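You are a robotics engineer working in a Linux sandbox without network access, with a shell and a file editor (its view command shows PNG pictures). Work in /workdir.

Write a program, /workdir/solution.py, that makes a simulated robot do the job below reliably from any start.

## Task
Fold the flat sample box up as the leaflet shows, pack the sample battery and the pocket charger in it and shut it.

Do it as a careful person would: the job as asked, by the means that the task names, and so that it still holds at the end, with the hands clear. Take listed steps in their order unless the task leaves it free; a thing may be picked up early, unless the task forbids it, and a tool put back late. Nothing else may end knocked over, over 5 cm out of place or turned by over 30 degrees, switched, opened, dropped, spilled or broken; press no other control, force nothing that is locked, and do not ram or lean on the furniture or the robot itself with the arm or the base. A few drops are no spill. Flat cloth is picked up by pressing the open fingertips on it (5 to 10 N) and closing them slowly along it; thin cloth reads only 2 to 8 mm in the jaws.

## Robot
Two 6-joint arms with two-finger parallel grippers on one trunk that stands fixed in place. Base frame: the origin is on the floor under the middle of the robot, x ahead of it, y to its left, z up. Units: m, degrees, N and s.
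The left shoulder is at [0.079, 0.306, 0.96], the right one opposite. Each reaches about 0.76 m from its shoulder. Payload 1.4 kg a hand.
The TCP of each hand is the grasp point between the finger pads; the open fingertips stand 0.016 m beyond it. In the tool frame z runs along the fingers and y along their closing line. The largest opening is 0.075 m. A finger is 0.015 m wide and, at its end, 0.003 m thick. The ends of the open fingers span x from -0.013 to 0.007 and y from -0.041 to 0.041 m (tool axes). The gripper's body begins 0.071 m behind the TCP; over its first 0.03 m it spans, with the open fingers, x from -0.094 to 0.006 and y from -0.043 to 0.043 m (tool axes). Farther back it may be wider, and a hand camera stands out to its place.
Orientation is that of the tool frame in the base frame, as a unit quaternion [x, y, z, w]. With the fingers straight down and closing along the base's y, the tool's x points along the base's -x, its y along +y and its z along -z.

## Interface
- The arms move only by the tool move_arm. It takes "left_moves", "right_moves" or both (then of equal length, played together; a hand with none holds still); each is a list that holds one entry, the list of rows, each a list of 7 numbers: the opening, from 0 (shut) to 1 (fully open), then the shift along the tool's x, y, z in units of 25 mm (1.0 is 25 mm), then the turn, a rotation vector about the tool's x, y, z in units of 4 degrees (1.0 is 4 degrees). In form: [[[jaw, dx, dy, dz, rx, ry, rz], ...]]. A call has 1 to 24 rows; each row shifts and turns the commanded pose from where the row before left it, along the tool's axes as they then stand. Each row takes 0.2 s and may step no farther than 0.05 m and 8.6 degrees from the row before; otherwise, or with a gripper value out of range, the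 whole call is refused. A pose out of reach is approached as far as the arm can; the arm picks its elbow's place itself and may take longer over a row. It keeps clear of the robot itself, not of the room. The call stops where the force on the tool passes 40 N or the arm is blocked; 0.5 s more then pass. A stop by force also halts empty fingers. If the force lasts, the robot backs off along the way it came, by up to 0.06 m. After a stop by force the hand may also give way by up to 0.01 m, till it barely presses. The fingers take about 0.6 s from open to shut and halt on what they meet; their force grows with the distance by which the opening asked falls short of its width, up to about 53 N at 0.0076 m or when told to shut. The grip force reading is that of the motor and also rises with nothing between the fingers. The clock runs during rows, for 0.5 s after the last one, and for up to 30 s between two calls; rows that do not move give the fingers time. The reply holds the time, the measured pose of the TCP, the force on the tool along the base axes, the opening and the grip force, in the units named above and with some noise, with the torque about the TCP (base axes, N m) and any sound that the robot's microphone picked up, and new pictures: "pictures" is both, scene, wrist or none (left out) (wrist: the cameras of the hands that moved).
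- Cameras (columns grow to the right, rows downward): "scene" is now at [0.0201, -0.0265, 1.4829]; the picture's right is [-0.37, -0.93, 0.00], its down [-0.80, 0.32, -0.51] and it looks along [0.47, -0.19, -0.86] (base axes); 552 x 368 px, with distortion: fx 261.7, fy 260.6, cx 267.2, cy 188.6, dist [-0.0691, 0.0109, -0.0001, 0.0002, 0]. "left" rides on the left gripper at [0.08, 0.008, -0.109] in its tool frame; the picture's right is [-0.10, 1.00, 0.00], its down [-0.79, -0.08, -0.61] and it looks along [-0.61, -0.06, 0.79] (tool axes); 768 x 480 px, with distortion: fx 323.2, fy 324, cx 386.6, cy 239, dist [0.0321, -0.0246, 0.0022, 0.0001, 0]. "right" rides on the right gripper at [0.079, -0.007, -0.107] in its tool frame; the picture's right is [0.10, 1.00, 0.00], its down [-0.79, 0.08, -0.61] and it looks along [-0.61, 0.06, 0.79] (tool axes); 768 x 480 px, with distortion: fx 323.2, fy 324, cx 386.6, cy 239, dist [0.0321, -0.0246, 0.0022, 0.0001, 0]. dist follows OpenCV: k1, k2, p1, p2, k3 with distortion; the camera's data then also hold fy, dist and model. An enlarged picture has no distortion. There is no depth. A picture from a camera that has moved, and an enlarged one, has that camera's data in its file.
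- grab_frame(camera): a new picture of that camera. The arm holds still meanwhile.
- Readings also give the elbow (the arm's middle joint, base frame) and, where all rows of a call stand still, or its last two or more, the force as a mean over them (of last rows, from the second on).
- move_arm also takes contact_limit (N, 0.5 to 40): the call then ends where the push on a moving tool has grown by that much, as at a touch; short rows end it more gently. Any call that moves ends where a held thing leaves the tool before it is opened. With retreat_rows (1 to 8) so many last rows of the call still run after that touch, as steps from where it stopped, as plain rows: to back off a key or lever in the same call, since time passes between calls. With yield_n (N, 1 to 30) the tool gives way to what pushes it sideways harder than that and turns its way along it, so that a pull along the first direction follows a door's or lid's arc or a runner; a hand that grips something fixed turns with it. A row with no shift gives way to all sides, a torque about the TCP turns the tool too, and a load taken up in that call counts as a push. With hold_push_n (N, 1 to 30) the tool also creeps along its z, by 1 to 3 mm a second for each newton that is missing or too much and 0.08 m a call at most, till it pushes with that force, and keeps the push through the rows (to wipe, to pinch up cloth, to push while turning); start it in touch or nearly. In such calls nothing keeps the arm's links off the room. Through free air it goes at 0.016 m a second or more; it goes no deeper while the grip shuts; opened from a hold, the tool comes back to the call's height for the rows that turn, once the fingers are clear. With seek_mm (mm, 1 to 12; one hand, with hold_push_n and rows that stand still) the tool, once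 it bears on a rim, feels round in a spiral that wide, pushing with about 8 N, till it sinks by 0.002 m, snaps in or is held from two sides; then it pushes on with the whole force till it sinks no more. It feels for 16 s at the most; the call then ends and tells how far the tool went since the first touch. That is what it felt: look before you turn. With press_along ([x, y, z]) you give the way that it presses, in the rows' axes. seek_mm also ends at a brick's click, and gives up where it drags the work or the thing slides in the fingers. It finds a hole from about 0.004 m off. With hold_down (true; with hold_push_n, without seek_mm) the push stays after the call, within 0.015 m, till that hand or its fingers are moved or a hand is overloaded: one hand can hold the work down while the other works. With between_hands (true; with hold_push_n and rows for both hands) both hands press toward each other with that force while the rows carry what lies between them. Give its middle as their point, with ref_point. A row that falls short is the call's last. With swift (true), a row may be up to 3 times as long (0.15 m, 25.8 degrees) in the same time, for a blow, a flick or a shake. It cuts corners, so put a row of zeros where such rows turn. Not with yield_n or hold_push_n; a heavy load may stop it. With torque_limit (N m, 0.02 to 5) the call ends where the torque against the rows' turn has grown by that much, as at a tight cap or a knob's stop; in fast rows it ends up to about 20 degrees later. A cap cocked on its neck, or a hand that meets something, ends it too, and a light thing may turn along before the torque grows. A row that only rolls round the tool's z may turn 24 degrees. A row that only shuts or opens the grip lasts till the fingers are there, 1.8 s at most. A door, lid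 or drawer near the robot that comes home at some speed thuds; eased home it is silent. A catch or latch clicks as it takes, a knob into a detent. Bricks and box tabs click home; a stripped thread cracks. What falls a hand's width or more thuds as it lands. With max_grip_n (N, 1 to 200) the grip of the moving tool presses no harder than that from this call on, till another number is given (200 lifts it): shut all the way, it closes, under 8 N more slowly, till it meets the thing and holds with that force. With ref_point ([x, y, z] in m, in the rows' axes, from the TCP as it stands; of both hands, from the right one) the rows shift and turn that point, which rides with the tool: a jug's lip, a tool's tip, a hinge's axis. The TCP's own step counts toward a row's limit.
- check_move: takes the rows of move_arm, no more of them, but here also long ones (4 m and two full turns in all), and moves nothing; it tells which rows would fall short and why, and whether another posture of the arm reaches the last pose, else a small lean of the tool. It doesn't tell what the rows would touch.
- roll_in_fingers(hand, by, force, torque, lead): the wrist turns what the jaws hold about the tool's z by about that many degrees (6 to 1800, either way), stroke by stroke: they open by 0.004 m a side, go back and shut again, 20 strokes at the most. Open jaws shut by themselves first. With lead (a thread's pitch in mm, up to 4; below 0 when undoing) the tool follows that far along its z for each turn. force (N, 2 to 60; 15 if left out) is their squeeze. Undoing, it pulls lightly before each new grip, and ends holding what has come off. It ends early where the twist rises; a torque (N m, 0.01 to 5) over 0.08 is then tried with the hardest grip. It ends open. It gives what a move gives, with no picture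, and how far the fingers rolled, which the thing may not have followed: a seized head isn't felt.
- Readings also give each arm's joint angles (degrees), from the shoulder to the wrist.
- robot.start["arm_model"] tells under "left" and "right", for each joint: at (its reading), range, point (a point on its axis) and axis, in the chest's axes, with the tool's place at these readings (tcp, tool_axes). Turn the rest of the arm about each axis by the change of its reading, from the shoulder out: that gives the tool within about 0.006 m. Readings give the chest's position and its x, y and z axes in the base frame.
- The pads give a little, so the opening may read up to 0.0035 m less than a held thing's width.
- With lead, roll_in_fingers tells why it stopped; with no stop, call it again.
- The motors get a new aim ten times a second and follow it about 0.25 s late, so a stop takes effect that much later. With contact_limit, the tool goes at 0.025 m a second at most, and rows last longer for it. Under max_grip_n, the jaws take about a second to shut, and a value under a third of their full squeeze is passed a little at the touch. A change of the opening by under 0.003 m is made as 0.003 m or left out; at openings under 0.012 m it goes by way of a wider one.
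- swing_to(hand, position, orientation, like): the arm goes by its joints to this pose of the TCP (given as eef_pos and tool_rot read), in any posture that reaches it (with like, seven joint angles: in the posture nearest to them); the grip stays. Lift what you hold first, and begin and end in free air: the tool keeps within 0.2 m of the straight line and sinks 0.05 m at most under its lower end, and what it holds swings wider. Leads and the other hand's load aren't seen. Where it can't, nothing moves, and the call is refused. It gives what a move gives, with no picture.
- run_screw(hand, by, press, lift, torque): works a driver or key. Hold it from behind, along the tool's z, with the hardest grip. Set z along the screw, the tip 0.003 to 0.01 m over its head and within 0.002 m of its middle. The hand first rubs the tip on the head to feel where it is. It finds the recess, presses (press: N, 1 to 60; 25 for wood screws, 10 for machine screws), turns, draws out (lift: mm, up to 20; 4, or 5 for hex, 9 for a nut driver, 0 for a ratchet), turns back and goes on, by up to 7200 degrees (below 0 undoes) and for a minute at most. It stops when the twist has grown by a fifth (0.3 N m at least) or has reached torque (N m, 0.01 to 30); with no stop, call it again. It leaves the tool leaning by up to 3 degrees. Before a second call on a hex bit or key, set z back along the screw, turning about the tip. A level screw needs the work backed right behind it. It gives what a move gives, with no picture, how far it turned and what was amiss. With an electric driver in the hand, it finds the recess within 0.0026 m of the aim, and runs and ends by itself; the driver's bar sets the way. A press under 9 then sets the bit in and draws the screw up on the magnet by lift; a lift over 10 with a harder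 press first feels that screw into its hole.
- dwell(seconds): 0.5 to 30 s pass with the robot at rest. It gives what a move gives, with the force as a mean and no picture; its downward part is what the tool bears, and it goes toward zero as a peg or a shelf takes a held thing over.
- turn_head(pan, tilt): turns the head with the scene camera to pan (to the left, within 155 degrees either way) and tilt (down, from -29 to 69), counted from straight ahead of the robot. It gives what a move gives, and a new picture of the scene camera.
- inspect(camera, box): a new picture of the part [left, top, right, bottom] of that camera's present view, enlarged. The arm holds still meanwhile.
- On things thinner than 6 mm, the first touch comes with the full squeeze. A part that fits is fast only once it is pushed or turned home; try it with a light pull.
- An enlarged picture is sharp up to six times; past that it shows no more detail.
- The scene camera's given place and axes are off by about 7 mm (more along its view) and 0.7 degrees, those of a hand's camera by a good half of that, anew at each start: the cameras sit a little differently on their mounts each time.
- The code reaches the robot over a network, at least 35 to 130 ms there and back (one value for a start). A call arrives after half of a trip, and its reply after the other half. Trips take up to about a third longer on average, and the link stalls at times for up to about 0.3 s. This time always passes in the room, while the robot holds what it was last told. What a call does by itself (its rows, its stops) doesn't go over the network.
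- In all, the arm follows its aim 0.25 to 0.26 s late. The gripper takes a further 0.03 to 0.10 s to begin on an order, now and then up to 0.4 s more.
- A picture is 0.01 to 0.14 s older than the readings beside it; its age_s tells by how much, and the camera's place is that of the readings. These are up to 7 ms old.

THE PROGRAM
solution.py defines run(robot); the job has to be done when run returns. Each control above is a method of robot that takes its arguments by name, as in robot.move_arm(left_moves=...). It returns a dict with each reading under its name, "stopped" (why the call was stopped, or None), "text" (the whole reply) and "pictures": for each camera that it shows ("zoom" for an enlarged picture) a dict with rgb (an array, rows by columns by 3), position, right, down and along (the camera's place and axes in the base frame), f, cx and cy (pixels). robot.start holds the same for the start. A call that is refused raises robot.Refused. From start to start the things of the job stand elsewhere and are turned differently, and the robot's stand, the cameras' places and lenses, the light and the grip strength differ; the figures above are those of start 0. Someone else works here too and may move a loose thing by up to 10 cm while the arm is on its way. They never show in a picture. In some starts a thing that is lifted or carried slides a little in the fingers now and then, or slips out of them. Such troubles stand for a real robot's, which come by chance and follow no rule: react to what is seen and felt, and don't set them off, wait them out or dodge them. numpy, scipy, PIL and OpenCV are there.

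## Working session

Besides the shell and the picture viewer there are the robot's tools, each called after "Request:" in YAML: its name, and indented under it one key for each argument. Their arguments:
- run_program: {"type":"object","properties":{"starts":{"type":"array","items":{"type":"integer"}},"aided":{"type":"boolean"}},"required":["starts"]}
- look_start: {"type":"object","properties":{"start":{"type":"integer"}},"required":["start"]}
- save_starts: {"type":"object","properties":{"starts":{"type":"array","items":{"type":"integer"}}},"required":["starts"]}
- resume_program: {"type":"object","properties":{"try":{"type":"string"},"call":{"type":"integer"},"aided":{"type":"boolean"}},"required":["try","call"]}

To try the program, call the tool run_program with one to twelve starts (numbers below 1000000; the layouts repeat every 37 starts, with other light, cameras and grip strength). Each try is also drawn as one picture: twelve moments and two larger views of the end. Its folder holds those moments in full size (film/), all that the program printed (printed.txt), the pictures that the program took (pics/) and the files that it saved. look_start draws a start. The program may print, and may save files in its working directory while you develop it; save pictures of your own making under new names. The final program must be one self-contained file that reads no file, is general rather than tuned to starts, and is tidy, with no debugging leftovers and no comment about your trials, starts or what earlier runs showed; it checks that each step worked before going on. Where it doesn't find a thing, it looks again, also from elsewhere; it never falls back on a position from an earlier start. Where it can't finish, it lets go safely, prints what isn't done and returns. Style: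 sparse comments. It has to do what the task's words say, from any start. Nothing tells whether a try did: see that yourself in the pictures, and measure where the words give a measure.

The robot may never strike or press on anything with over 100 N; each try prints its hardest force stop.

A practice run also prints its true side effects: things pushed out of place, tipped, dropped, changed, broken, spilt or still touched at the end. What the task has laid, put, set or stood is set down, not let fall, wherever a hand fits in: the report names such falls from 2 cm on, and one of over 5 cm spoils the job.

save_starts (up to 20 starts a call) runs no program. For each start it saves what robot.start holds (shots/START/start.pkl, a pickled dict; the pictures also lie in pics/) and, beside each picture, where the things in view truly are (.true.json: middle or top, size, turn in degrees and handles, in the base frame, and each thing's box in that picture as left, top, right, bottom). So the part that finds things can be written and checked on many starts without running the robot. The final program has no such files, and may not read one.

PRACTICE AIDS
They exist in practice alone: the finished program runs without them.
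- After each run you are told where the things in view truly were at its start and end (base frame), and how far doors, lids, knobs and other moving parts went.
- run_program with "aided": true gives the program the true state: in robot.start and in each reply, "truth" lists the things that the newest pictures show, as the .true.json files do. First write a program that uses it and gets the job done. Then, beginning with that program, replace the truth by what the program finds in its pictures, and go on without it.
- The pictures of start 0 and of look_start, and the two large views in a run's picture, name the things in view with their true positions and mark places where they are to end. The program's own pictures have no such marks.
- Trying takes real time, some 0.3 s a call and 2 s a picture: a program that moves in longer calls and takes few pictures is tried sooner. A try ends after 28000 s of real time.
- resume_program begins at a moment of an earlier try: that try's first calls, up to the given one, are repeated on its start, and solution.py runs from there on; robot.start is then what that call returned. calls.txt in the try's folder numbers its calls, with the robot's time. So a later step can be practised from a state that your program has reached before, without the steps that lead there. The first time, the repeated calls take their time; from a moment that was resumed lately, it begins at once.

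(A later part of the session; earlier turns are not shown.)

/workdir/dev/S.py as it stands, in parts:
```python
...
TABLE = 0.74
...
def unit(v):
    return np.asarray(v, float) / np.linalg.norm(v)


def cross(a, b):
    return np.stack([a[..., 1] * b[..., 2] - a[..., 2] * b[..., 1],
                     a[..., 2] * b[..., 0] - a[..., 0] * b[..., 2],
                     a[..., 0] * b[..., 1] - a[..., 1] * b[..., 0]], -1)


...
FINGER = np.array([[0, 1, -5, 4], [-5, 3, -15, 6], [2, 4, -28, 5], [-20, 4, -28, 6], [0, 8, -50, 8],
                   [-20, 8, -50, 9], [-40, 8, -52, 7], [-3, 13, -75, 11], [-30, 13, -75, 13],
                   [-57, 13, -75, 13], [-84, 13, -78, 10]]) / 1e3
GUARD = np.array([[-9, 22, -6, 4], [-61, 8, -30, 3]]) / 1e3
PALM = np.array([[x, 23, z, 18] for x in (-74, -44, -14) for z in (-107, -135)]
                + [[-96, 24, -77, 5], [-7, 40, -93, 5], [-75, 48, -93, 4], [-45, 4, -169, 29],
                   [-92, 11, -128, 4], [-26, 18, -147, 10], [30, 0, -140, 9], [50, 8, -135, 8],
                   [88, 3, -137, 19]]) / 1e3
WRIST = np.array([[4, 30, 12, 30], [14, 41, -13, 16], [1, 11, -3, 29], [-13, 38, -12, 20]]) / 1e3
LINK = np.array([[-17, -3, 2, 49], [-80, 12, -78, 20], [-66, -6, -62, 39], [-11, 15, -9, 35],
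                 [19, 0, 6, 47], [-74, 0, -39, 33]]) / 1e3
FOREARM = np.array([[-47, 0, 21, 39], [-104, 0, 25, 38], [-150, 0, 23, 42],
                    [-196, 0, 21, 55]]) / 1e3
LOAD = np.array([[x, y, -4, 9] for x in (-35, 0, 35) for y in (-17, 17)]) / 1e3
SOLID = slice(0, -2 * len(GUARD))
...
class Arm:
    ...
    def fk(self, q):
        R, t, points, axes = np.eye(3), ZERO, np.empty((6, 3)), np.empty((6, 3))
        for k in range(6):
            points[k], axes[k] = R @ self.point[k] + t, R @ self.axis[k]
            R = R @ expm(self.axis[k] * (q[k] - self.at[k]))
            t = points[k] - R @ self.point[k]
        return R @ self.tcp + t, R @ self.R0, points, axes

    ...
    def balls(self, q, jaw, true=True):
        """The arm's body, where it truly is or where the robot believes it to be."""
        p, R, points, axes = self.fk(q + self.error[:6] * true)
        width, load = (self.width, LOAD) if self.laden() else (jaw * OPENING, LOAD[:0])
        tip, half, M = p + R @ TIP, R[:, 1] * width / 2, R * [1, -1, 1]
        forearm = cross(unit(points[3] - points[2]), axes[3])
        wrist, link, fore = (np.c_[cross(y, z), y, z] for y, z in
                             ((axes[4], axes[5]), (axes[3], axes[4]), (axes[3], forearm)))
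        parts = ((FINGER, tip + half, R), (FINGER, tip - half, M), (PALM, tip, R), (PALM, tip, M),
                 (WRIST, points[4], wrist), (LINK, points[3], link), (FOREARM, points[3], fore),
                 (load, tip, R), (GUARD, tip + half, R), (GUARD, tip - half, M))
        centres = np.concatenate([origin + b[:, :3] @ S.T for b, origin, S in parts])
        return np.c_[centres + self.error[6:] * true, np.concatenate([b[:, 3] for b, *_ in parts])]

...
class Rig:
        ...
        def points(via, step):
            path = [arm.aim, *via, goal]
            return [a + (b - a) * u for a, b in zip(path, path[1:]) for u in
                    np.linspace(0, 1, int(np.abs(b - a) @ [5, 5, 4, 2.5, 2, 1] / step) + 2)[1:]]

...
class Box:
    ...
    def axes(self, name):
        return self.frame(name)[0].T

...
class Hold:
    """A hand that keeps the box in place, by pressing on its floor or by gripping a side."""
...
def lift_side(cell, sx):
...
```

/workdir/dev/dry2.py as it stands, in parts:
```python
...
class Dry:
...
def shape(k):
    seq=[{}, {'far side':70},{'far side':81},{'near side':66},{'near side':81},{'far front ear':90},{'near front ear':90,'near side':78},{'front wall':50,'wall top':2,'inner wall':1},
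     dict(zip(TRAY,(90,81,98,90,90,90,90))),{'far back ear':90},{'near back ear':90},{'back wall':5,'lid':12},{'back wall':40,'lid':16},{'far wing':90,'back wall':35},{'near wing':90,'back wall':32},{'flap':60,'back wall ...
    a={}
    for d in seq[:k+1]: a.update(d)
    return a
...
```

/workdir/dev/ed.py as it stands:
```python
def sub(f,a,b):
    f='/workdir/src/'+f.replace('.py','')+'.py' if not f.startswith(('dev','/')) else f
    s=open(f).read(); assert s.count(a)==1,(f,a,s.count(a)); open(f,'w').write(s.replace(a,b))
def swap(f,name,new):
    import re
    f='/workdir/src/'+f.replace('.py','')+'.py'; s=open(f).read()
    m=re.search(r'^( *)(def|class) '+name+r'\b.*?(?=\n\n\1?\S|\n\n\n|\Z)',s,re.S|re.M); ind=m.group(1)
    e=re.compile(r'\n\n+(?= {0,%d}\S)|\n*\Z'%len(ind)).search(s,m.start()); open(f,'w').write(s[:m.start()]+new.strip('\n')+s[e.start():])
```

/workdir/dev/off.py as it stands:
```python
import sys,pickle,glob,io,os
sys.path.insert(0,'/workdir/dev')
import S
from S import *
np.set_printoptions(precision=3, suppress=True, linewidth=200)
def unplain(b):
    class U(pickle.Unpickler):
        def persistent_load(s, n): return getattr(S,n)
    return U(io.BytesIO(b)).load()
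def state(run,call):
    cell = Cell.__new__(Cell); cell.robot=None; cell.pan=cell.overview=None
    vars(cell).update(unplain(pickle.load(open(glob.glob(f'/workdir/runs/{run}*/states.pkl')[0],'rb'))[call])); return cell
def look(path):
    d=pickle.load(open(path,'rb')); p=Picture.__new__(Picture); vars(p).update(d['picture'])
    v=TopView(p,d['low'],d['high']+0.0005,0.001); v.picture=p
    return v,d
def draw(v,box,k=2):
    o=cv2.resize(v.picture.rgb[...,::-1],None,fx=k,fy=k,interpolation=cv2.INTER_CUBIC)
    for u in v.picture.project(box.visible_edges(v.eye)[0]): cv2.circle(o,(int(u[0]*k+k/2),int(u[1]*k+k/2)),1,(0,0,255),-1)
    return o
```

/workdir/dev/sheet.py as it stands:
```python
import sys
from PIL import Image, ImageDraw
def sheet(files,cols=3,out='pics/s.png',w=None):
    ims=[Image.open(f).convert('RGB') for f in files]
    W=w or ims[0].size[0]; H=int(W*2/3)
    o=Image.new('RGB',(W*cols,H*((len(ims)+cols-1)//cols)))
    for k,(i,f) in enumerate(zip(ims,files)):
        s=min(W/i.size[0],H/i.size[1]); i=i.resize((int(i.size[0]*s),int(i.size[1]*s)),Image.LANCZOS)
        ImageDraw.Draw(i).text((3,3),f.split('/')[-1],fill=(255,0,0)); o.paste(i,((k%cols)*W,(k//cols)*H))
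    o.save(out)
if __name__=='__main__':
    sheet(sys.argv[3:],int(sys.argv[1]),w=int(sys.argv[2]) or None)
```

View /workdir/runs/050_start18/film.png

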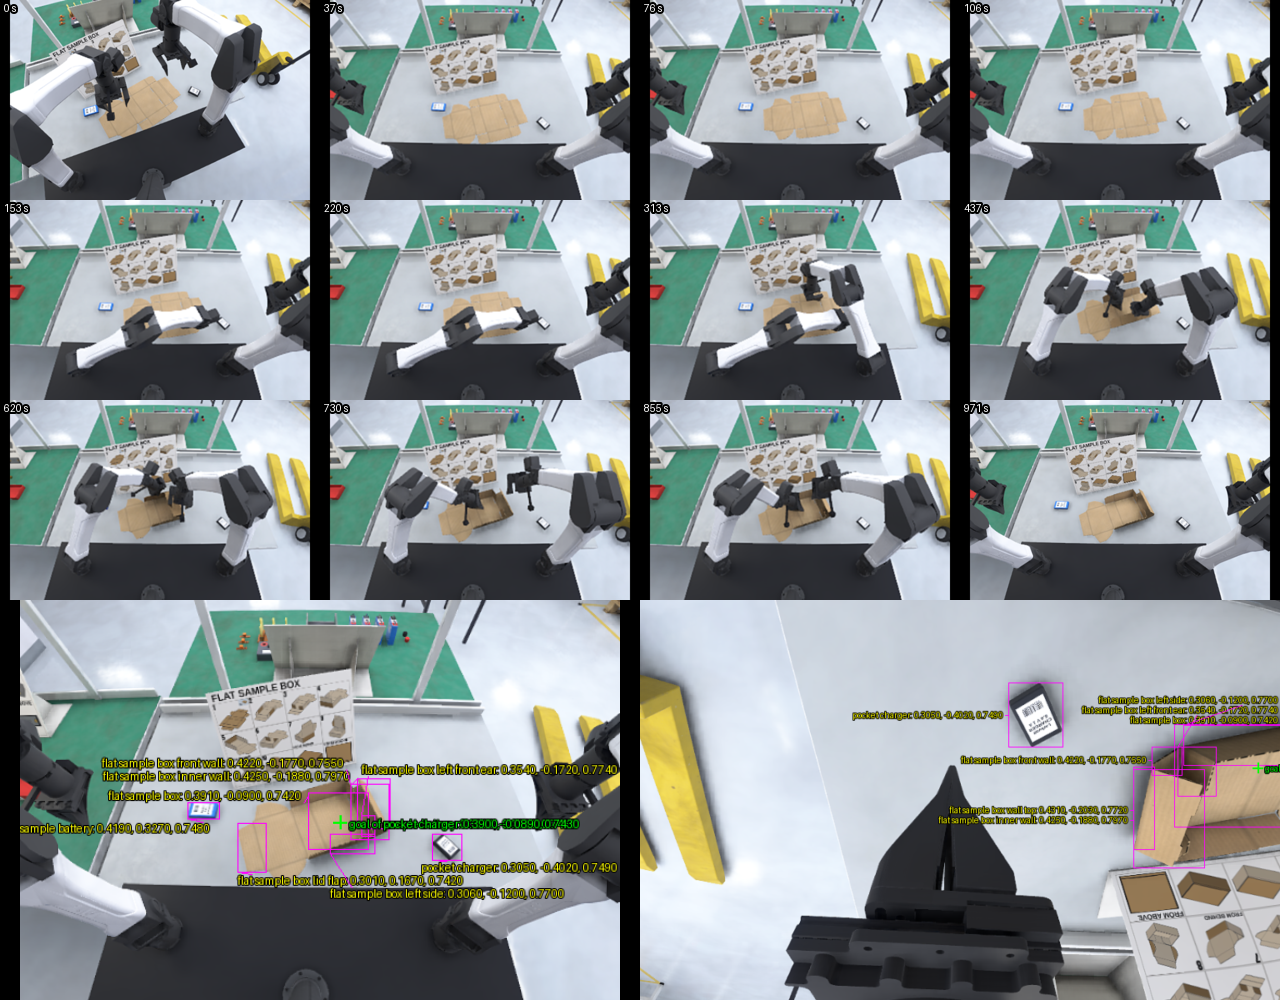

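```bash
cd /workdir && ./build "RESUME=(50,73); Dev.trace=('lift',); Dev.shots=1; Dev.cams=('right',); Dev.stop=lambda step: Dev.n>80"
```

```text
(no output)
```

Request:
resume_program:
  try: "050_start18"
  call: 73
  aided: true

```text
start 18: the program ran to its end; ended at 159 s after 69 calls; force stops 0; side effects: none; picture: runs/051_start18/film.png
truly, at the start (base frame, m): flat sample box middle [0.35, -0.115, 0.741], turned 14.0 degrees; sample battery middle [0.406, 0.219, 0.748], turned 178.0 degrees; flat sample box inside top [0.35, -0.114, 0.743], turned 14.0 degrees; pocket charger middle [0.305, -0.402, 0.749], turned -52.0 degrees; flat sample box lid middle [0.305, 0.065, 0.741], turned to -0.0 degrees (shut 90.0, open 0.0); flat sample box left lid wing middle [0.204, 0.043, 0.741], turned to 0.0 degrees (shut 90.0, open 0.0); flat sample box back wall middle [0.327, -0.022, 0.741], turned to -0.0 degrees (shut 90.0, open 0.0); flat sample box lid flap middle [0.285, 0.149, 0.741], turned to -0.0 degrees (shut 90.0, open 0.0); flat sample box left back ear middle [0.216, -0.053, 0.741], turned to 0.0 degrees (shut 90.0, open 0.0); flat sample box right lid wing middle [0.405, 0.093, 0.741], turned to 0.0 degrees (shut 90.0, open 0.0); flat sample box right back ear middle [0.44, 0.002, 0.741], turned to 0.0 degrees (shut 90.0, open 0.0); flat sample box wall top middle [0.381, -0.24, 0.741], turned to -0.0 degrees (shut 90.0, open 0.0); flat sample box front wall middle [0.373, -0.208, 0.741], turned to -0.0 degrees (shut 90.0, open 0.0); flat sample box left front ear middle [0.261, -0.233, 0.741], turned to -0.0 degrees (shut 90.0, open 0.0); flat sample box inner wall middle [0.389, -0.271, 0.741], turned to -0.0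 degrees (shut 90.0, open 0.0); flat sample box left side middle [0.238, -0.143, 0.741], turned to -0.0 degrees (shut 90.0, open 0.0)
truly, at the end (base frame, m): flat sample box middle [0.374, -0.115, 0.742], turned 9.0 degrees; sample battery middle [0.408, 0.298, 0.748], turned 179.0 degrees; flat sample box inside top [0.374, -0.113, 0.743], turned 9.0 degrees; pocket charger middle [0.305, -0.402, 0.749], turned -52.0 degrees; flat sample box inner wall middle [0.4, -0.273, 0.742], turned to 0.0 degrees (shut 90.0, open 0.0); flat sample box left front ear middle [0.275, -0.225, 0.742], turned to 0.0 degrees (shut 90.0, open 0.0); flat sample box wall top middle [0.394, -0.242, 0.742], turned to -0.0 degrees (shut 90.0, open 0.0); flat sample box front wall middle [0.389, -0.21, 0.742], turned to 0.1 degrees (shut 90.0, open 0.0); flat sample box lid flap middle [0.331, 0.154, 0.742], turned to 0.0 degrees (shut 90.0, open 0.0); flat sample box right front ear middle [0.483, -0.191, 0.769], turned to 0.0 degrees (shut 90.0, open 0.0); flat sample box left side middle [0.26, -0.133, 0.742], turned to 1.2 degrees (shut 90.0, open 0.0)
truly, parts that move: flat sample box lid turns from 90 (shut) to 0 (open) degrees: -0 at the start, -0 to -0 on the way, -0 at the end; flat sample box left lid wing turns from 90 (shut) to 0 (open) degrees: 0 at the start, 0 to 0.3 on the way, 0.3 at the end; flat sample box back wall turns from 90 (shut) to 0 (open) degrees: -0 at the start, -0 to 0.3 on the way, 0 at the end; flat sample box lid flap turns from 90 (shut) to 0 (open) degrees: -0 at the start, -0 to -0 on the way, 0 at the end; flat sample box left back ear turns from 90 (shut) to 0 (open) degrees: 0 at the start, 0 to 0 on the way, 0 at the end; flat sample box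 right lid wing turns from 90 (shut) to 0 (open) degrees: 0 at the start, 0 to 0 on the way, 0 at the end; flat sample box right back ear turns from 90 (shut) to 0 (open) degrees: 0 at the start, 0 to 0 on the way, 0 at the end; flat sample box wall top turns from 90 (shut) to 0 (open) degrees: -0 at the start, -0.1 to -0 on the way, -0 at the end
END box 0.374 -0.115 9 err(6,9,0.0) S+~74 142 calls
```

```bash
cd /workdir && W=150 dev/lg 051_start18; ls runs/051_start18/pics | grep right.png | tr '\n' ' '
```

```text
[73 0s] ===== the far side
   [75 107s] find battery [ 0.415  0.304 90.   ] err(7,6,1) z0.748 tilt0
   [76 107s] find charger [ 0.306 -0.393 40.   ] err(1,9,2) z0.749 tilt0
   [84 121s]     lift 1  R[159 -20  12]d[ 0 -1  2]F[ 0  0 -1]w75.0 L[-55   1   1]d[-4 -2  0]F[  1   0 -15]w0.0 | box 0.374 -0.115 9 err(5,8,-0.2) 
   [87 122s]     lift 2  R[163 -24   9]d[ 4 -5 10]F[ 0  0 -3]w75.0 L[-55   1   0]d[-4 -2 -1]F[  1   0 -15]w0.0 | box 0.374 -0.115 9 err(5,8,-0.2) 
   [90 123s]     lift 3  R[162 -22   7]d[ 3 -3  8]F[ 0 -1 -5]w75.0 L[-55   1   1]d[-4 -2 -1]F[  0   0 -15]w0.0 | box 0.374 -0.115 9 err(5,8,-0.2) 
   [93 124s]     lift 4  R[162 -22   7]d[ 3 -4  8]F[ 0 -1 -5]w75.0 L[-55   1   1]d[-4 -2 -1]F[  0   0 -15]w0.0 | box 0.374 -0.115 9 err(5,8,-0.2) 
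   [96 126s]     lift 5  R[149 -24  -1]d[-2 -5  1]F[-2  0 -2]w75.0 L[-54   1   1]d[-3 -2 -1]F[  2   0 -15]w0.0 | box 0.374 -0.115 9 err(5,8,-0.2) 
   [99 127s]     lift 6  R[148 -24  -1]d[-3 -5  0]F[-6  0 -1]w75.0 L[-53   2   1]d[-2 -1  0]F[  4   0 -15]w0.0 | box 0.374 -0.115 9 err(5,8,-0.2) 
   [102 128s]     lift 7  R[148 -24  -1]d[-3 -5  0]F[-6  0 -1]w75.0 L[-53   2   1]d[-2 -1  0]F[  4   0 -15]w0.0 | box 0.374 -0.115 9 err(5,8,-0.2) 
   [105 129s]     lift 1  R[148 -25   4]d[-3 -6  1]F[-7  1  2]w75.0 L[-53   2   1]d[-2 -1  0]F[  5   0 -15]w0.0 | box 0.374 -0.115 9 err(5,8,-0.2) S+=
   [108 131s]     lift 2  R[147 -25  11]d[-3 -6  3]F[-6  2  1]w75.0 L[-53   2   1]d[-2 -1  0]F[  5   0 -15]w0.0 | box 0.374 -0.115 9 err(5,8,-0.2) S+=
   [111 132s]     lift 3  R[149 -24  10]d[-1 -6  0]F[-7  1  3]w75.0 L[-53   2   1]d[-2 -1  0]F[  5   0 -15]w0.0 | box 0.374 -0.115 9 err(5,8,-0.2) S+=
   [114 133s]     lift 4  R[144 -38  16]d[-1 -7 -1]F[-6  1  1]w75.0 L[-54   2   2]d[-2 -1  0]F[  4   0 -15]w0.0 | box 0.374 -0.115 9 err(5,8,-0.2) TIL
   [117 134s]     lift 5  R[139 -38  24]d[ 4 -7 -5]F[-7  1  2]w75.0 L[-54   2   1]d[-2 -1  0]F[  4   0 -15]w0.0 | box 0.374 -0.115 9 err(5,8,-0.2) S+=
   [120 136s]     lift 6  R[132 -38  36]d[ 9 -6 -3]F[-4  1  2]w75.0 L[-55   1   1]d[-3 -2  0]F[  2   0 -15]w0.0 | box 0.374 -0.115 9 err(5,8,-0.2) S+=
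   [123 137s]     lift 7  R[111 -37  49]d[ 2 -6  3]F[-3  2 -1]w30.1 L[-54   1   1]d[-3 -2  0]F[  3   0 -15]w0.0 | box 0.374 -0.115 9 err(5,8,-0.2) S+=
   [126 138s]     lift 8  R[ 94 -36  49]d[-1 -4  0]F[-3  1  0]w30.1 L[-54   1   1]d[-3 -2 -1]F[  3   0 -15]w0.0 | box 0.374 -0.115 9 err(5,8,-0.2) S+=
   [129 139s]     lift 9  R[ 77 -36  47]d[-6 -4 -2]F[-2  1  0]w30.1 L[-54   1   1]d[-3 -2 -1]F[  3   0 -15]w0.0 | box 0.374 -0.115 9 err(5,8,-0.2) S+=
   [132 140s]     lift 10  R[ 66 -36  42]d[-7 -4 -4]F[-2  0  0]w30.1 L[-55   1   1]d[-3 -2 -1]F[  3   0 -15]w0.0 | box 0.374 -0.115 9 err(5,8,-0.2) S+
   [135 141s]     lift 11  R[ 63 -36  40]d[-5 -5 -4]F[-2  0  0]w30.1 L[-55   1   1]d[-3 -2 -1]F[  2   0 -15]w0.0 | box 0.374 -0.115 9 err(5,8,-0.2) S+
[142 159s] ===== the near side
   [142 159s] END 70s real {'turn_head': 1, 'inspect': 12, 'move_arm': 39, 'grab_frame': 14, 'dwell': 3}

102_right.png 105_right.png 108_right.png 111_right.png 114_right.png 117_right.png 121_right.png 124_right.png 127_right.png 130_right.png 134_right.png 137_right.png 140_right.png 143_right.png 146_right.png 149_right.png 152_right.png 156_right.png 
```

```bash
cd /workdir && python3 dev/sheet.py 3 500 runs/051_start18/pics/{102,105,108,114,117,124}_right.png; cat > dev/u8.py <<'E'
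from dry2 import *
c=state('050',73); print(c.box.place, c.right.error, np.degrees(c.right.limits))
Hold.make_room=lambda *a: None
d=Dry(c,c.box); lift_side(d,1)
for r in d.rows:
    if r[1]=='R': print(r)
w=c.table.wall; print(w[w[:,2]==TABLE][::3,:2].T)
E
python3 dev/u8.py
```

```text
[ 0.379 -0.107  8.812] [ 0.006 -0.001  0.007  0.083  0.053 -0.038  0.025  0.014  0.   ] [[-147.3  -87.3    2.7  -87.3    2.7 -117.3]
 [ 172.3  117.3  174.3   87.3  177.3  117.3]]
(1, 'R', array([ 22,  54,  69,  57,  76, -84]), 0, 245, array([ 22,  54,  69,  57,  76, -84]))
(8, 'R', array([ 25,  56,  69,  55,  83, -81]), 0, 235, array([ 25,  56,  69,  55,  83, -81]))
(9, 'R', array([ 26,  58,  69,  54,  87, -79]), 0, 227, array([ 26,  58,  69,  54,  87, -79]))
(10, 'R', array([ 26,  58,  69,  54,  87, -79]), 0, 224, array([ 26,  59,  69,  54,  86, -79]))
(11, 'R', array([ 26,  58,  69,  54,  87, -79]), 0, 224, array([ 26,  59,  69,  54,  86, -79]))
(12, 'R', array([ 27,  57,  72,  52,  87, -79]), 0, 219, array([ 27,  58,  73,  56,  86, -78]))
(13, 'R', array([ 27,  57,  72,  52,  87, -79]), 0, 196, array([ 27,  58,  74,  62,  84, -78]))
(15, 'R', array([ 26,  56,  72,  53,  85, -80]), 0, 205, array([ 26,  56,  74,  62,  83, -78]))
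(16, 'R', array([ 16,  55,  74,  53,  61, -90]), 0, 207, array([ 16,  55,  75,  63,  60, -89]))
(17, 'R', array([ 18,  49,  84,  40,  62, -68]), 0, 202, array([ 18,  49,  85,  50,  61, -66]))
(18, 'R', array([ 16,  50,  79,  48,  58, -73]), 0, 205, array([ 16,  51,  80,  57,  57, -71]))
(19, 'R', array([ 14,  49,  78,  52,  54, -74]), 0, 198, array([ 15,  50,  79,  61,  54, -72]))
(20, 'R', array([ 13,  46,  83,  51,  52, -75]), 0, 212, array([ 13,  46,  84,  55,  51, -74]))
(21, 'R', array([ 13,  47,  80,  53,  52, -75]), 0, 238, array([ 13,  47,  81,  57,  51, -74]))
(22, 'R', array([ 13,  44,  85,  51,  52, -75]), 0, 223, array([ 13,  44,  86,  55,  51, -74]))
(23, 'R', array([ 13,  41,  90,  49,  52, -75]), 0, 211, array([ 13,  42,  90,  53,  52, -74]))
(24, 'R', array([ 13,  40,  93,  47,  52, -75]), 0, 202, array([ 13,  40,  94,  51,  52, -74]))
(25, 'R', array([ 13,  39,  95,  45,  52, -75]), 0, 197, array([ 14,  39,  96,  50,  52, -74]))
(26, 'R', array([ 13,  41,  91,  48,  52, -75]), 0, 232, array([ 13,  41,  91,  48,  52, -75]))
(27, 'R', array([ 13,  44,  85,  51,  52, -75]), 0, 248, array([ 13,  44,  85,  51,  52, -75]))
(28, 'R', array([ 13,  47,  79,  53,  52, -75]), 0, 258, array([ 13,  47,  79,  53,  52, -75]))
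(29, 'R', array([ 13,  43,  74,  62,  52, -75]), 0, 263, array([ 13,  43,  74,  62,  52, -75]))
[[ 0.608  0.588  0.576  0.572  0.56   0.536  0.524  0.512  0.496  0.552  0.696  1.   ]
 [-0.156 -0.108 -0.06  -0.012  0.036  0.084  0.132  0.18   0.228  0.276  0.324  0.   ]]
```

View /workdir/pics/s.png

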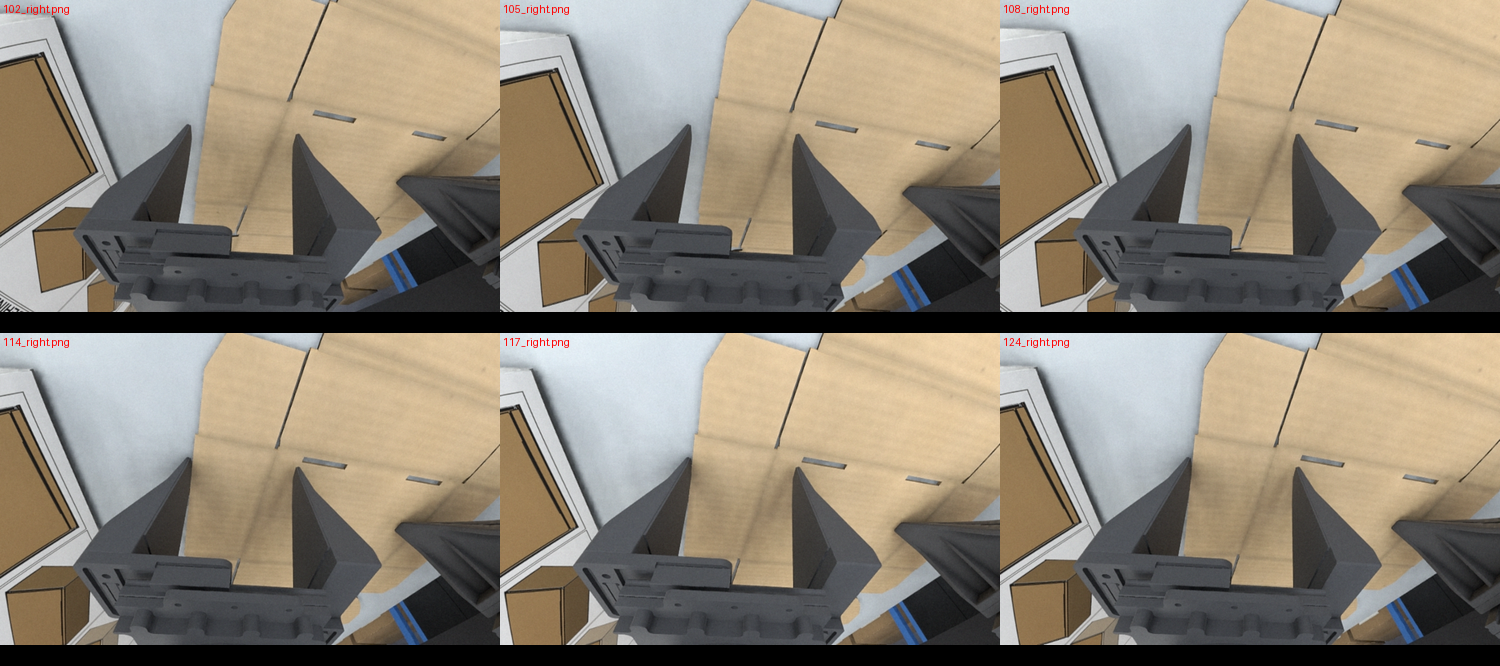

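```bash
cd /workdir && python3 - <<'E'
import cv2,numpy as np,glob
fs=sorted(glob.glob('runs/051_start18/pics/*zoom.png')); print([f[-12:-9] for f in fs])
a=cv2.imread('runs/051_start18/pics/102_right.png')[0:420,0:400]
b=cv2.imread(fs[-1]); print(b.shape)
def st(x): return np.uint8(np.clip((x.astype(float)-120)*2.2,0,255))
a=cv2.resize(st(a),None,fx=1.6,fy=1.6); b=cv2.resize(st(b),(int(b.shape[1]*a.shape[0]/b.shape[0]),a.shape[0]))
cv2.imwrite('pics/s.png',np.hstack([a,b]))
E
```

```text
['089', '091', '092', '097', '101', '104', '107', '110', '113', '116', '120', '123', '126', '129', '132', '136', '139', '142', '145', '148', '151', '155', '165']
(372, 552, 3)
```

View /workdir/pics/s.png

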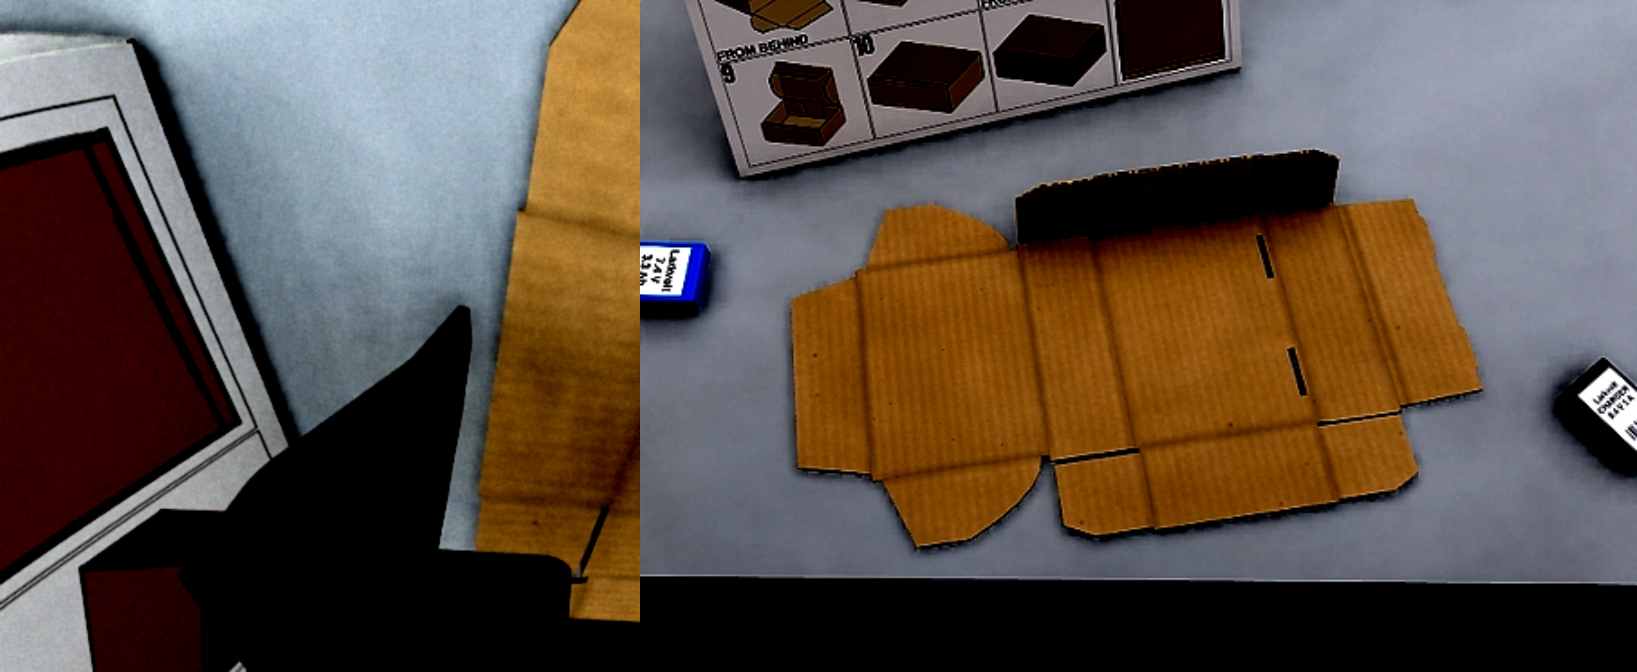

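```bash
cd /workdir && python3 dev/sheet.py 3 530 runs/051_start18/pics/{101,104,110}_zoom.png runs/051_start18/film/0[3-5]*; cat > dev/u8.py <<'E'
from dry2 import *
c=state('050',73)
names=sum([[n]*len(b) for n,b in (('f+',FINGER),('f-',FINGER),('palm+',PALM),('palm-',PALM),('wrist',WRIST),('link',LINK),('fore',FOREARM),('g',GUARD),('g',GUARD))],[])
class D(Dry):
    def note(s,k,v):
        if k=='gap':
            a,b=(s.bodies[x][0] for x in (s.left,s.right)); d=np.linalg.norm(a[:,None,:3]-b[:,:3],axis=2)-a[:,3:]-b[:,3]; i,j=np.unravel_index(d.argmin(),d.shape)
            w=c.table.wall; e=np.linalg.norm(w[:,None,:3]-b[:,:3],axis=2)-w[:,3:]-b[:,3]; k=np.unravel_index(e.argmin(),e.shape)[1]
            print(s.n,round(d.min()*1e3),names[i],a[i,:3],names[j],b[j,:3],'wall',round(e.min()*1e3),names[k],b[k,:3])
Hold.make_room=real_room
d=D(c,c.box); lift_side(d,1); print(c.left.error)
E
python3 dev/u8.py | head -16
```

```text
1 46 link [ 0.24  -0.171  1.025] fore [ 0.357 -0.177  1.117] wall 28 g [ 0.555 -0.101  0.774]
2 52 link [ 0.24  -0.171  1.015] fore [ 0.357 -0.177  1.117] wall 28 g [ 0.555 -0.101  0.774]
3 59 link [ 0.24  -0.171  1.005] fore [ 0.357 -0.177  1.117] wall 28 g [ 0.555 -0.101  0.774]
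4 66 link [ 0.24  -0.171  0.995] fore [ 0.357 -0.177  1.117] wall 28 g [ 0.555 -0.101  0.774]
6 66 link [ 0.24  -0.171  0.995] fore [ 0.357 -0.177  1.117] wall 28 g [ 0.555 -0.101  0.774]
7 66 link [ 0.24  -0.171  0.995] fore [ 0.357 -0.177  1.117] wall 28 g [ 0.555 -0.101  0.774]
8 57 link [ 0.228 -0.127  1.048] fore [ 0.357 -0.159  1.105] wall 20 g [ 0.555 -0.101  0.756]
9 53 link [ 0.228 -0.127  1.048] fore [ 0.358 -0.15   1.096] wall 17 g [ 0.555 -0.1    0.744]
10 53 link [ 0.228 -0.127  1.048] fore [ 0.358 -0.15   1.096] wall 17 g [ 0.555 -0.1    0.744]
11 53 link [ 0.228 -0.127  1.048] fore [ 0.358 -0.15   1.096] wall 17 g [ 0.555 -0.1    0.744]
12 50 link [ 0.228 -0.127  1.048] fore [ 0.353 -0.15   1.101] wall 24 g [ 0.547 -0.101  0.744]
13 50 link [ 0.228 -0.127  1.048] fore [ 0.353 -0.15   1.101] wall 24 g [ 0.547 -0.101  0.744]
14 50 link [ 0.228 -0.127  1.048] fore [ 0.353 -0.15   1.101] wall 24 g [ 0.547 -0.101  0.744]
15 53 link [ 0.228 -0.127  1.048] fore [ 0.353 -0.155  1.105] wall 25 g [ 0.547 -0.102  0.749]
16 71 link [ 0.24  -0.171  0.995] fore [ 0.369 -0.204  1.109] wall 27 g [ 0.547 -0.104  0.754]
17 69 link [ 0.24  -0.171  0.995] fore [ 0.351 -0.201  1.125] wall 30 g [ 0.548 -0.111  0.756]
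```

View /workdir/pics/s.png

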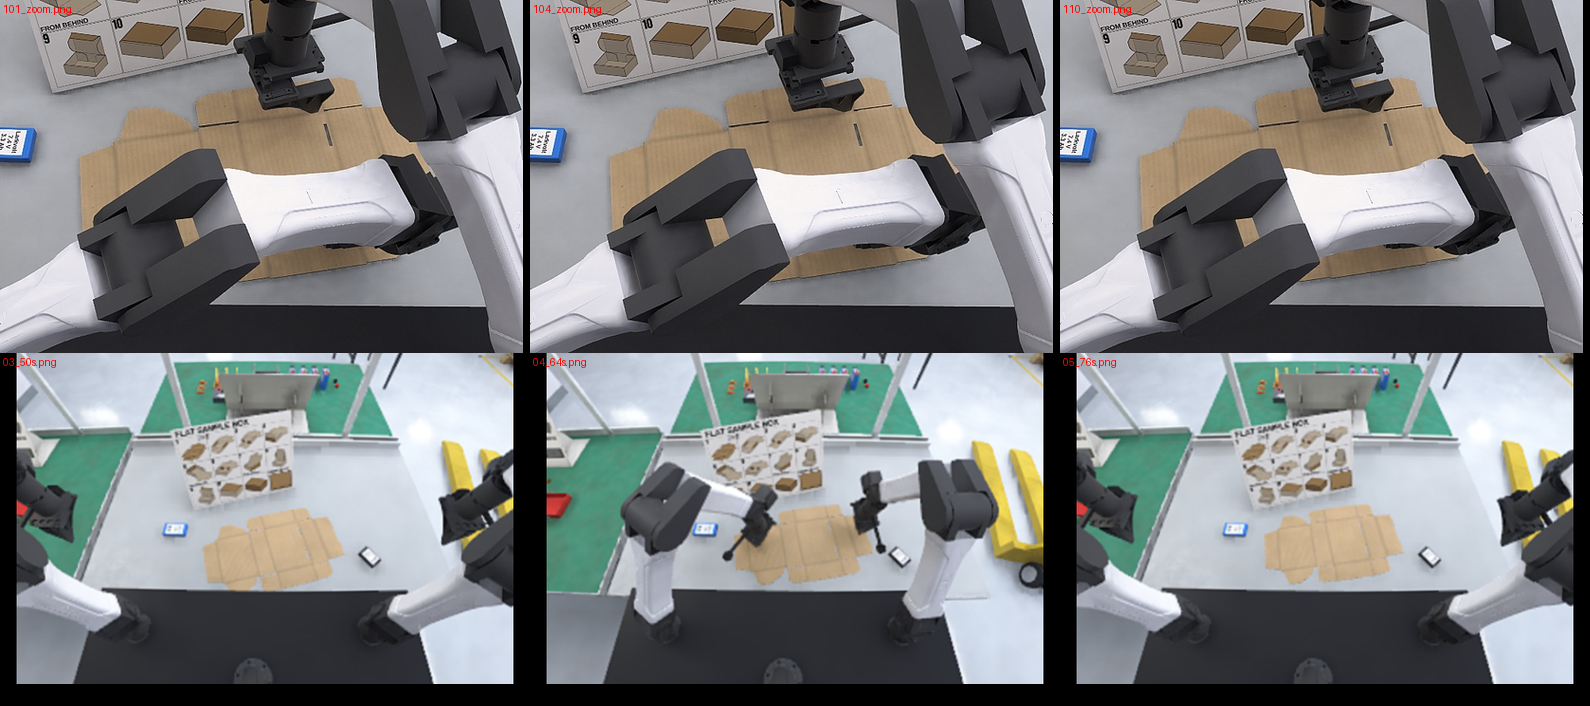

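```bash
cd /workdir && cat > dev/u8.py <<'E'
from dry2 import *
c=state('050',73)
names=sum([[n]*len(b) for n,b in (('f+',FINGER),('f-',FINGER),('palm+',PALM),('palm-',PALM),('wrist',WRIST),('link',LINK),('fore',FOREARM),('g',GUARD),('g',GUARD))],[])
class D(Dry):
    def note(s,k,v):
        if k=='gap':
            a=s.bodies[s.left][0]; a2=s.bodies[s.left][1]; out=[]
            for body,true in ((a,1),(a2,0)):
                P=s.right.fk(s.q[s.right]+s.right.error[:6]*true)[2]+s.right.error[6:]*true
                b=np.linspace(P[1],P[2],11); d=np.linalg.norm(body[:,None,:3]-b,axis=2)-body[:,3:]; i,j=np.unravel_index(d.argmin(),d.shape)
                out.append((round(d.min()*1e3),names[i],int(j),b[j]))
            print(s.n,out)
Hold.make_room=real_room
d=D(c,c.box); lift_side(d,1); print(c.left.error, c.right.point, np.linalg.norm(np.diff(c.right.point,axis=0),axis=1))
E
python3 dev/u8.py; head -c 1500 dev/o6.py
```

```text
1 [(19, 'link', 7, array([ 0.243, -0.223,  1.07 ])), (25, 'link', 7, array([ 0.218, -0.238,  1.069]))]
2 [(24, 'link', 6, array([ 0.223, -0.231,  1.054])), (31, 'link', 7, array([ 0.218, -0.238,  1.069]))]
3 [(30, 'link', 6, array([ 0.223, -0.231,  1.054])), (38, 'link', 7, array([ 0.218, -0.238,  1.069]))]
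4 [(37, 'link', 6, array([ 0.223, -0.231,  1.054])), (44, 'link', 6, array([ 0.198, -0.246,  1.054]))]
6 [(37, 'link', 6, array([ 0.223, -0.231,  1.054])), (56, 'link', 6, array([ 0.198, -0.246,  1.054]))]
7 [(37, 'link', 6, array([ 0.223, -0.231,  1.054])), (82, 'link', 5, array([ 0.178, -0.253,  1.038]))]
8 [(26, 'link', 6, array([ 0.223, -0.222,  1.048])), (74, 'link', 6, array([ 0.198, -0.236,  1.048]))]
9 [(19, 'link', 6, array([ 0.224, -0.217,  1.044])), (68, 'link', 6, array([ 0.199, -0.231,  1.043]))]
10 [(19, 'link', 6, array([ 0.224, -0.217,  1.044])), (68, 'link', 6, array([ 0.199, -0.231,  1.043]))]
11 [(19, 'link', 6, array([ 0.224, -0.217,  1.044])), (68, 'link', 6, array([ 0.199, -0.231,  1.043]))]
12 [(23, 'link', 6, array([ 0.221, -0.217,  1.048])), (74, 'link', 6, array([ 0.196, -0.232,  1.047]))]
13 [(23, 'link', 6, array([ 0.221, -0.217,  1.048])), (76, 'link', 6, array([ 0.196, -0.232,  1.047]))]
14 [(23, 'link', 6, array([ 0.221, -0.217,  1.048])), (76, 'link', 6, array([ 0.196, -0.232,  1.047]))]
15 [(27, 'link', 6, array([ 0.221, -0.22 ,  1.05 ])), (80, 'link', 6, array([ 0.196, -0.234,  1.049]))]
16 [(45, 'link', 6, array([ 0.229, -0.245,  1.053])), (93, 'link', 5, array([ 0.183, -0.265,  1.037]))]
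17 [(53, 'link', 5, array([ 0.199, -0.25 ,  1.047])), (102, 'link', 5, array([ 0.174, -0.264,  1.047]))]
18 [(53, 'link', 5, array([ 0.202, -0.252,  1.045])), (101, 'link', 5, array([ 0.177, -0.267,  1.045]))]
19 [(57, 'link', 5, array([ 0.202, -0.256,  1.047])), (104, 'link', 5, array([ 0.177, -0.271,  1.046]))]
20 [(65, 'link', 5, array([ 0.196, -0.259,  1.053])), (109, 'link', 4, array([ 0.153, -0.278,  1.034]))]
21 [(63, 'link', 5, array([ 0.199, -0.26 ,  1.051])), (108, 'link', 5, array([ 0.174, -0.274,  1.05 ]))]
22 [(69, 'link', 5, array([ 0.194, -0.261,  1.056])), (113, 'link', 4, array([ 0.151, -0.279,  1.036]))]
23 [(73, 'link', 5, array([ 0.19 , -0.261,  1.06 ])), (117, 'link', 4, array([ 0.147, -0.28 ,  1.039]))]
24 [(76, 'link', 5, array([ 0.187, -0.262,  1.062])), (119, 'link', 4, array([ 0.145, -0.28 ,  1.042]))]
25 [(77, 'link', 5, array([ 0.185, -0.262,  1.064])), (120, 'link', 4, array([ 0.144, -0.28 ,  1.042]))]
26 [(74, 'link', 5, array([ 0.188, -0.261,  1.061])), (108, 'link', 4, array([ 0.146, -0.28 ,  1.04 ]))]
27 [(69, 'link', 5, array([ 0.194, -0.261,  1.056])), (103, 'link', 4, array([ 0.151, -0.279,  1.036]))]
28 [(62, 'link', 5, array([ 0.2  , -0.259,  1.05 ])), (97, 'link', 5, array([ 0.174, -0.274,  1.05 ]))]
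29 [(69, 'link', 5, array([ 0.193, -0.261,  1.056])), (104, 'link', 4, array([ 0.15 , -0.279,  1.037]))]
30 [(69, 'link', 5, array([ 0.193, -0.261,  1.056])), (80, 'link', 5, array([ 0.168, -0.275,  1.056]))]
32 [(69, 'link', 5, array([ 0.193, -0.261,  1.056])), (80, 'link', 5, array([ 0.168, -0.275,  1.056]))]
34 [(54, 'link', 6, array([ 0.211, -0.257,  1.076])), (64, 'link', 6, array([ 0.186, -0.271,  1.075]))]
[ 0.014  0.     0.002  0.032  0.017 -0.051  0.017  0.01  -0.001] [[ 0.06  -0.3    0.919]
 [ 0.08  -0.296  0.96 ]
 [ 0.116 -0.288  1.222]
 [ 0.36  -0.237  1.253]
 [ 0.401 -0.228  1.179]
 [ 0.363 -0.236  1.143]] [0.046 0.264 0.252 0.084 0.053]
import numpy as np,pickle
from scipy.optimize import minimize
np.set_printoptions(precision=4,suppress=True,linewidth=200)
FA,FB,lab=pickle.load(open('meetF.pkl','rb'))
init=[(0,[-.002,.002,-.012,.006]),(0,[-.012,.004,-.03,.01]),(0,[-.028,.006,-.055,.013]),(0,[-.04,.006,-.078,.016]),
 (2,[-.075,.022,-.105,.02]),(2,[-.013,.022,-.105,.02]),(2,[-.044,.02,-.105,.022]),(2,[-.044,.005,-.14,.035]),(2,[-.07,.02,-.135,.02]),(2,[-.018,.02,-.135,.02]),(2,[.04,.003,-.14,.008]),(2,[.088,.01,-.135,.018]),
 (4,[0,.039,.035,.033]),(4,[0,.039,0,.035]),(4,[0,0,0,.033]),(4,[0,.07,0,.02]),
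 (5,[0,0,0,.035]),(5,[-.074,0,-.039,.035]),(5,[-.04,0,-.04,.03]),(5,[0,.02,0,.03]),(5,[0,-.02,0,.03]),
 (6,[-.05,0,.03,.035]),(6,[-.11,0,.03,.035]),(6,[-.18,0,.03,.035])]
x0=np.array([v for _,v in init]); idx=[];fr=[]
for i,(k,_) in enumerate(init):
    for f in ((k,k+1) if k<4 else (k,)): idx.append(i);fr.append(f)
idx=np.array(idx);fr=np.array(fr)
A_,B_=FA[:,fr],FB[:,fr]
def f(x,T,ret=False):
    x=x.reshape(-1,4)/1e3; s=x[idx]; h=np.c_[s[:,:3],np.ones(len(s))]
    A=np.einsum('nkij,kj->nki',A_,h);B=np.einsum('nkij,kj->nki',B_,h)
    d=A[:,:,None]-B[:,None]; n=np.linalg.norm(d,axis=3); M=n-s[:,3][:,None]-s[:,3]
    m=M.min((1,2))
    if ret: return m
    W=np.exp(-(M-m[:,None,None])/T); W/=W.sum((1,2))[:,None,None]; gp=(W*M).sum((1,2))
    r=np.where(lab==1,gp,np.minimum(gp,0))*1e3; L=np.sqrt(1+(r/3)**2); dr=r/9/L
    W=W*dr[:,None,None]; u=d/n[...,None]*W[...,None]
    gs=np.einsum('nkij,nki->kj',A_[...,:3]
```

```bash
cd /workdir && python3 - <<'E'
import sys; sys.path.insert(0,'dev')
from ed import *
sub('a_arm','''LOAD = np.array''','''UPPER_ARM = np.array([[0, 0, z, r] for z, r in ((110, 34), (145, 34), (180, 36), (220, 44),
                                                (264, 50))]) / 1e3
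LOAD = np.array''')
sub('a_arm','''        wrist, link, fore = (np.c_[cross(y, z), y, z] for y, z in
                             ((axes[4], axes[5]), (axes[3], axes[4]), (axes[3], forearm)))''','''        wrist, link, fore, upper = (np.c_[cross(y, z), y, z] for y, z in (
            (axes[4], axes[5]), (axes[3], axes[4]), (axes[3], forearm),
            (axes[1], unit(points[2] - points[1]))))''')
sub('a_arm','''                 (load, tip, R), (GUARD, tip + half, R), (GUARD, tip - half, M))''','''                 (UPPER_ARM, points[1], upper), (load, tip, R),
                 (GUARD, tip + half, R), (GUARD, tip - half, M))''')
E
./build "RESUME=(50,268); Dev.trace=('roll_front',); Dev.shots=2; Dev.cams=('right',); Dev.stop=lambda step: Dev.n>280"; python3 dev/dry2.py
```

```text
lift far  Lreach 149@34 Rreach  -9@11 trunk  43@8  gap -25@11 xmax 622@1  | tuned gap 10  0.07s
set far   Lreach 149@28 Rreach   7@1  trunk  46@17 gap  11@1  xmax 657@8  | tuned gap 11  0.04s
lift near Lreach  95@1  Rreach  79@28 trunk  37@1  gap   5@13 xmax 553@2  | tuned gap 10  0.06s
set near  Lreach  95@1  Rreach  49@8  trunk  21@8  gap  39@16 xmax 553@2  | tuned gap 35  0.04s
FE far    Lreach 120@7  Rreach  45@34 trunk  89@7  gap  10@26 xmax 601@1  | tuned gap 15  0.04s
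FE near   Lreach 133@2  Rreach  42@1  trunk  76@32 gap  11@25 xmax 534@2  | tuned gap 15  0.04s
front     Lreach 126@2  Rreach 106@16 trunk  76@28 gap  39@24 xmax 542@11 | tuned gap 35  0.06s
roll      Lreach 125@1  Rreach  33@26 trunk  21@72 gap  12@92 xmax 567@1  | tuned gap 12  0.10s
BE far    Lreach  -1@1  Rreach  87@9  trunk  74@9  gap  12@25 xmax 582@36 | tuned gap 14  0.05s
BE near   Lreach  15@1  Rreach 122@1  trunk  48@32 gap  11@30 xmax 572@1  | tuned gap 11  0.04s
lid       Lreach 101@26 Rreach  86@24 trunk  72@9  gap 139@23 xmax 540@13 | tuned gap 139  0.05s
back      Lreach  39@23 Rreach  87@9  trunk  74@9  gap  64@23 xmax 467@10 | tuned gap 64  0.04s
W far     Lreach  67@34 Rreach  62@39 trunk 101@9  gap  87@24 xmax 581@18 | tuned gap 87  0.04s
W near    Lreach  33@10 Rreach  99@9  trunk   8@10 gap  48@32 xmax 436@26 | tuned gap 48  0.04s
flap      Lreach  41@26 Rreach  99@9  trunk  43@25 gap  28@26 xmax 428@26 | tuned gap 28  0.04s
shut      Lreach  50@1  Rreach  65@11 trunk  -3@6  gap  21@23 xmax 519@11 | tuned gap 21  0.09s
```

Request:
resume_program:
  try: "050_start18"
  call: 268
  aided: true

```text
start 18: the program ran to its end; ended at 682 s after 128 calls; force stops 0; side effects: none; picture: runs/052_start18/film.png
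truly, at the start (base frame, m): flat sample box middle [0.35, -0.115, 0.741], turned 14.0 degrees; sample battery middle [0.406, 0.219, 0.748], turned 178.0 degrees; flat sample box inside top [0.35, -0.114, 0.743], turned 14.0 degrees; pocket charger middle [0.305, -0.402, 0.749], turned -52.0 degrees; flat sample box lid middle [0.305, 0.065, 0.741], turned to -0.0 degrees (shut 90.0, open 0.0); flat sample box left lid wing middle [0.204, 0.043, 0.741], turned to 0.0 degrees (shut 90.0, open 0.0); flat sample box back wall middle [0.327, -0.022, 0.741], turned to -0.0 degrees (shut 90.0, open 0.0); flat sample box lid flap middle [0.285, 0.149, 0.741], turned to -0.0 degrees (shut 90.0, open 0.0); flat sample box left back ear middle [0.216, -0.053, 0.741], turned to 0.0 degrees (shut 90.0, open 0.0); flat sample box right lid wing middle [0.405, 0.093, 0.741], turned to 0.0 degrees (shut 90.0, open 0.0); flat sample box right back ear middle [0.44, 0.002, 0.741], turned to 0.0 degrees (shut 90.0, open 0.0); flat sample box wall top middle [0.381, -0.24, 0.741], turned to -0.0 degrees (shut 90.0, open 0.0); flat sample box front wall middle [0.373, -0.208, 0.741], turned to -0.0 degrees (shut 90.0, open 0.0); flat sample box left front ear middle [0.261, -0.233, 0.741], turned to -0.0 degrees (shut 90.0, open 0.0); flat sample box inner wall middle [0.389, -0.271, 0.741], turned to -0.0 degrees (shut 90.0, open 0.0); flat sample box left side middle [0.238, -0.143, 0.741], turned to -0.0 degrees (shut 90.0, open 0.0)
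truly, at the end (base frame, m): flat sample box middle [0.395, -0.082, 0.742], turned 17.0 degrees; sample battery middle [0.419, 0.327, 0.748], turned 179.0 degrees; flat sample box inside top [0.394, -0.081, 0.743], turned 17.0 degrees; pocket charger middle [0.305, -0.402, 0.749], turned -52.0 degrees; flat sample box lid flap middle [0.315, 0.178, 0.742], turned to 0.0 degrees (shut 90.0, open 0.0); flat sample box wall top middle [0.425, -0.18, 0.791], turned to 39.1 degrees (shut 90.0, open 0.0); flat sample box left front ear middle [0.355, -0.161, 0.774], turned to 89.8 degrees (shut 90.0, open 0.0); flat sample box inner wall middle [0.417, -0.155, 0.805], turned to 67.0 degrees (shut 90.0, open 0.0); flat sample box front wall middle [0.42, -0.163, 0.764], turned to 51.6 degrees (shut 90.0, open 0.0)
truly, parts that move: flat sample box lid turns from 90 (shut) to 0 (open) degrees: -0 at the start, -0 to -0 on the way, 0 at the end; flat sample box left lid wing turns from 90 (shut) to 0 (open) degrees: 0 at the start, 0 to 0.2 on the way, 0.2 at the end; flat sample box back wall turns from 90 (shut) to 0 (open) degrees: -0 at the start, -0.3 to 0.5 on the way, -0 at the end; flat sample box lid flap turns from 90 (shut) to 0 (open) degrees: -0 at the start, -0 to -0 on the way, 0 at the end; flat sample box left back ear turns from 90 (shut) to 0 (open) degrees: 0 at the start, -7.1 to 0 on the way, -0.8 at the end; flat sample box right lid wing turns from 90 (shut) to 0 (open) degrees: 0 at the start, 0 to 0.5 on the way, 0.5 at the end; flat sample box right back ear turns from 90 (shut) to 0 (open) degrees: 0 at the start, 0 to 0.1 on the way, 0.1 at the end; flat sample box wall top turns from 90 (shut) to 0 (open) degrees: -0 at the start, -0 to 72.6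 on the way, 39.1 at the end
END box 0.395 -0.082 17 err(6,8,-0.1) S+~74 S-~82 FE+~92 FE-=90 fr=52(est 58) top=39(est 61) in=67(est 40) 396 calls
```

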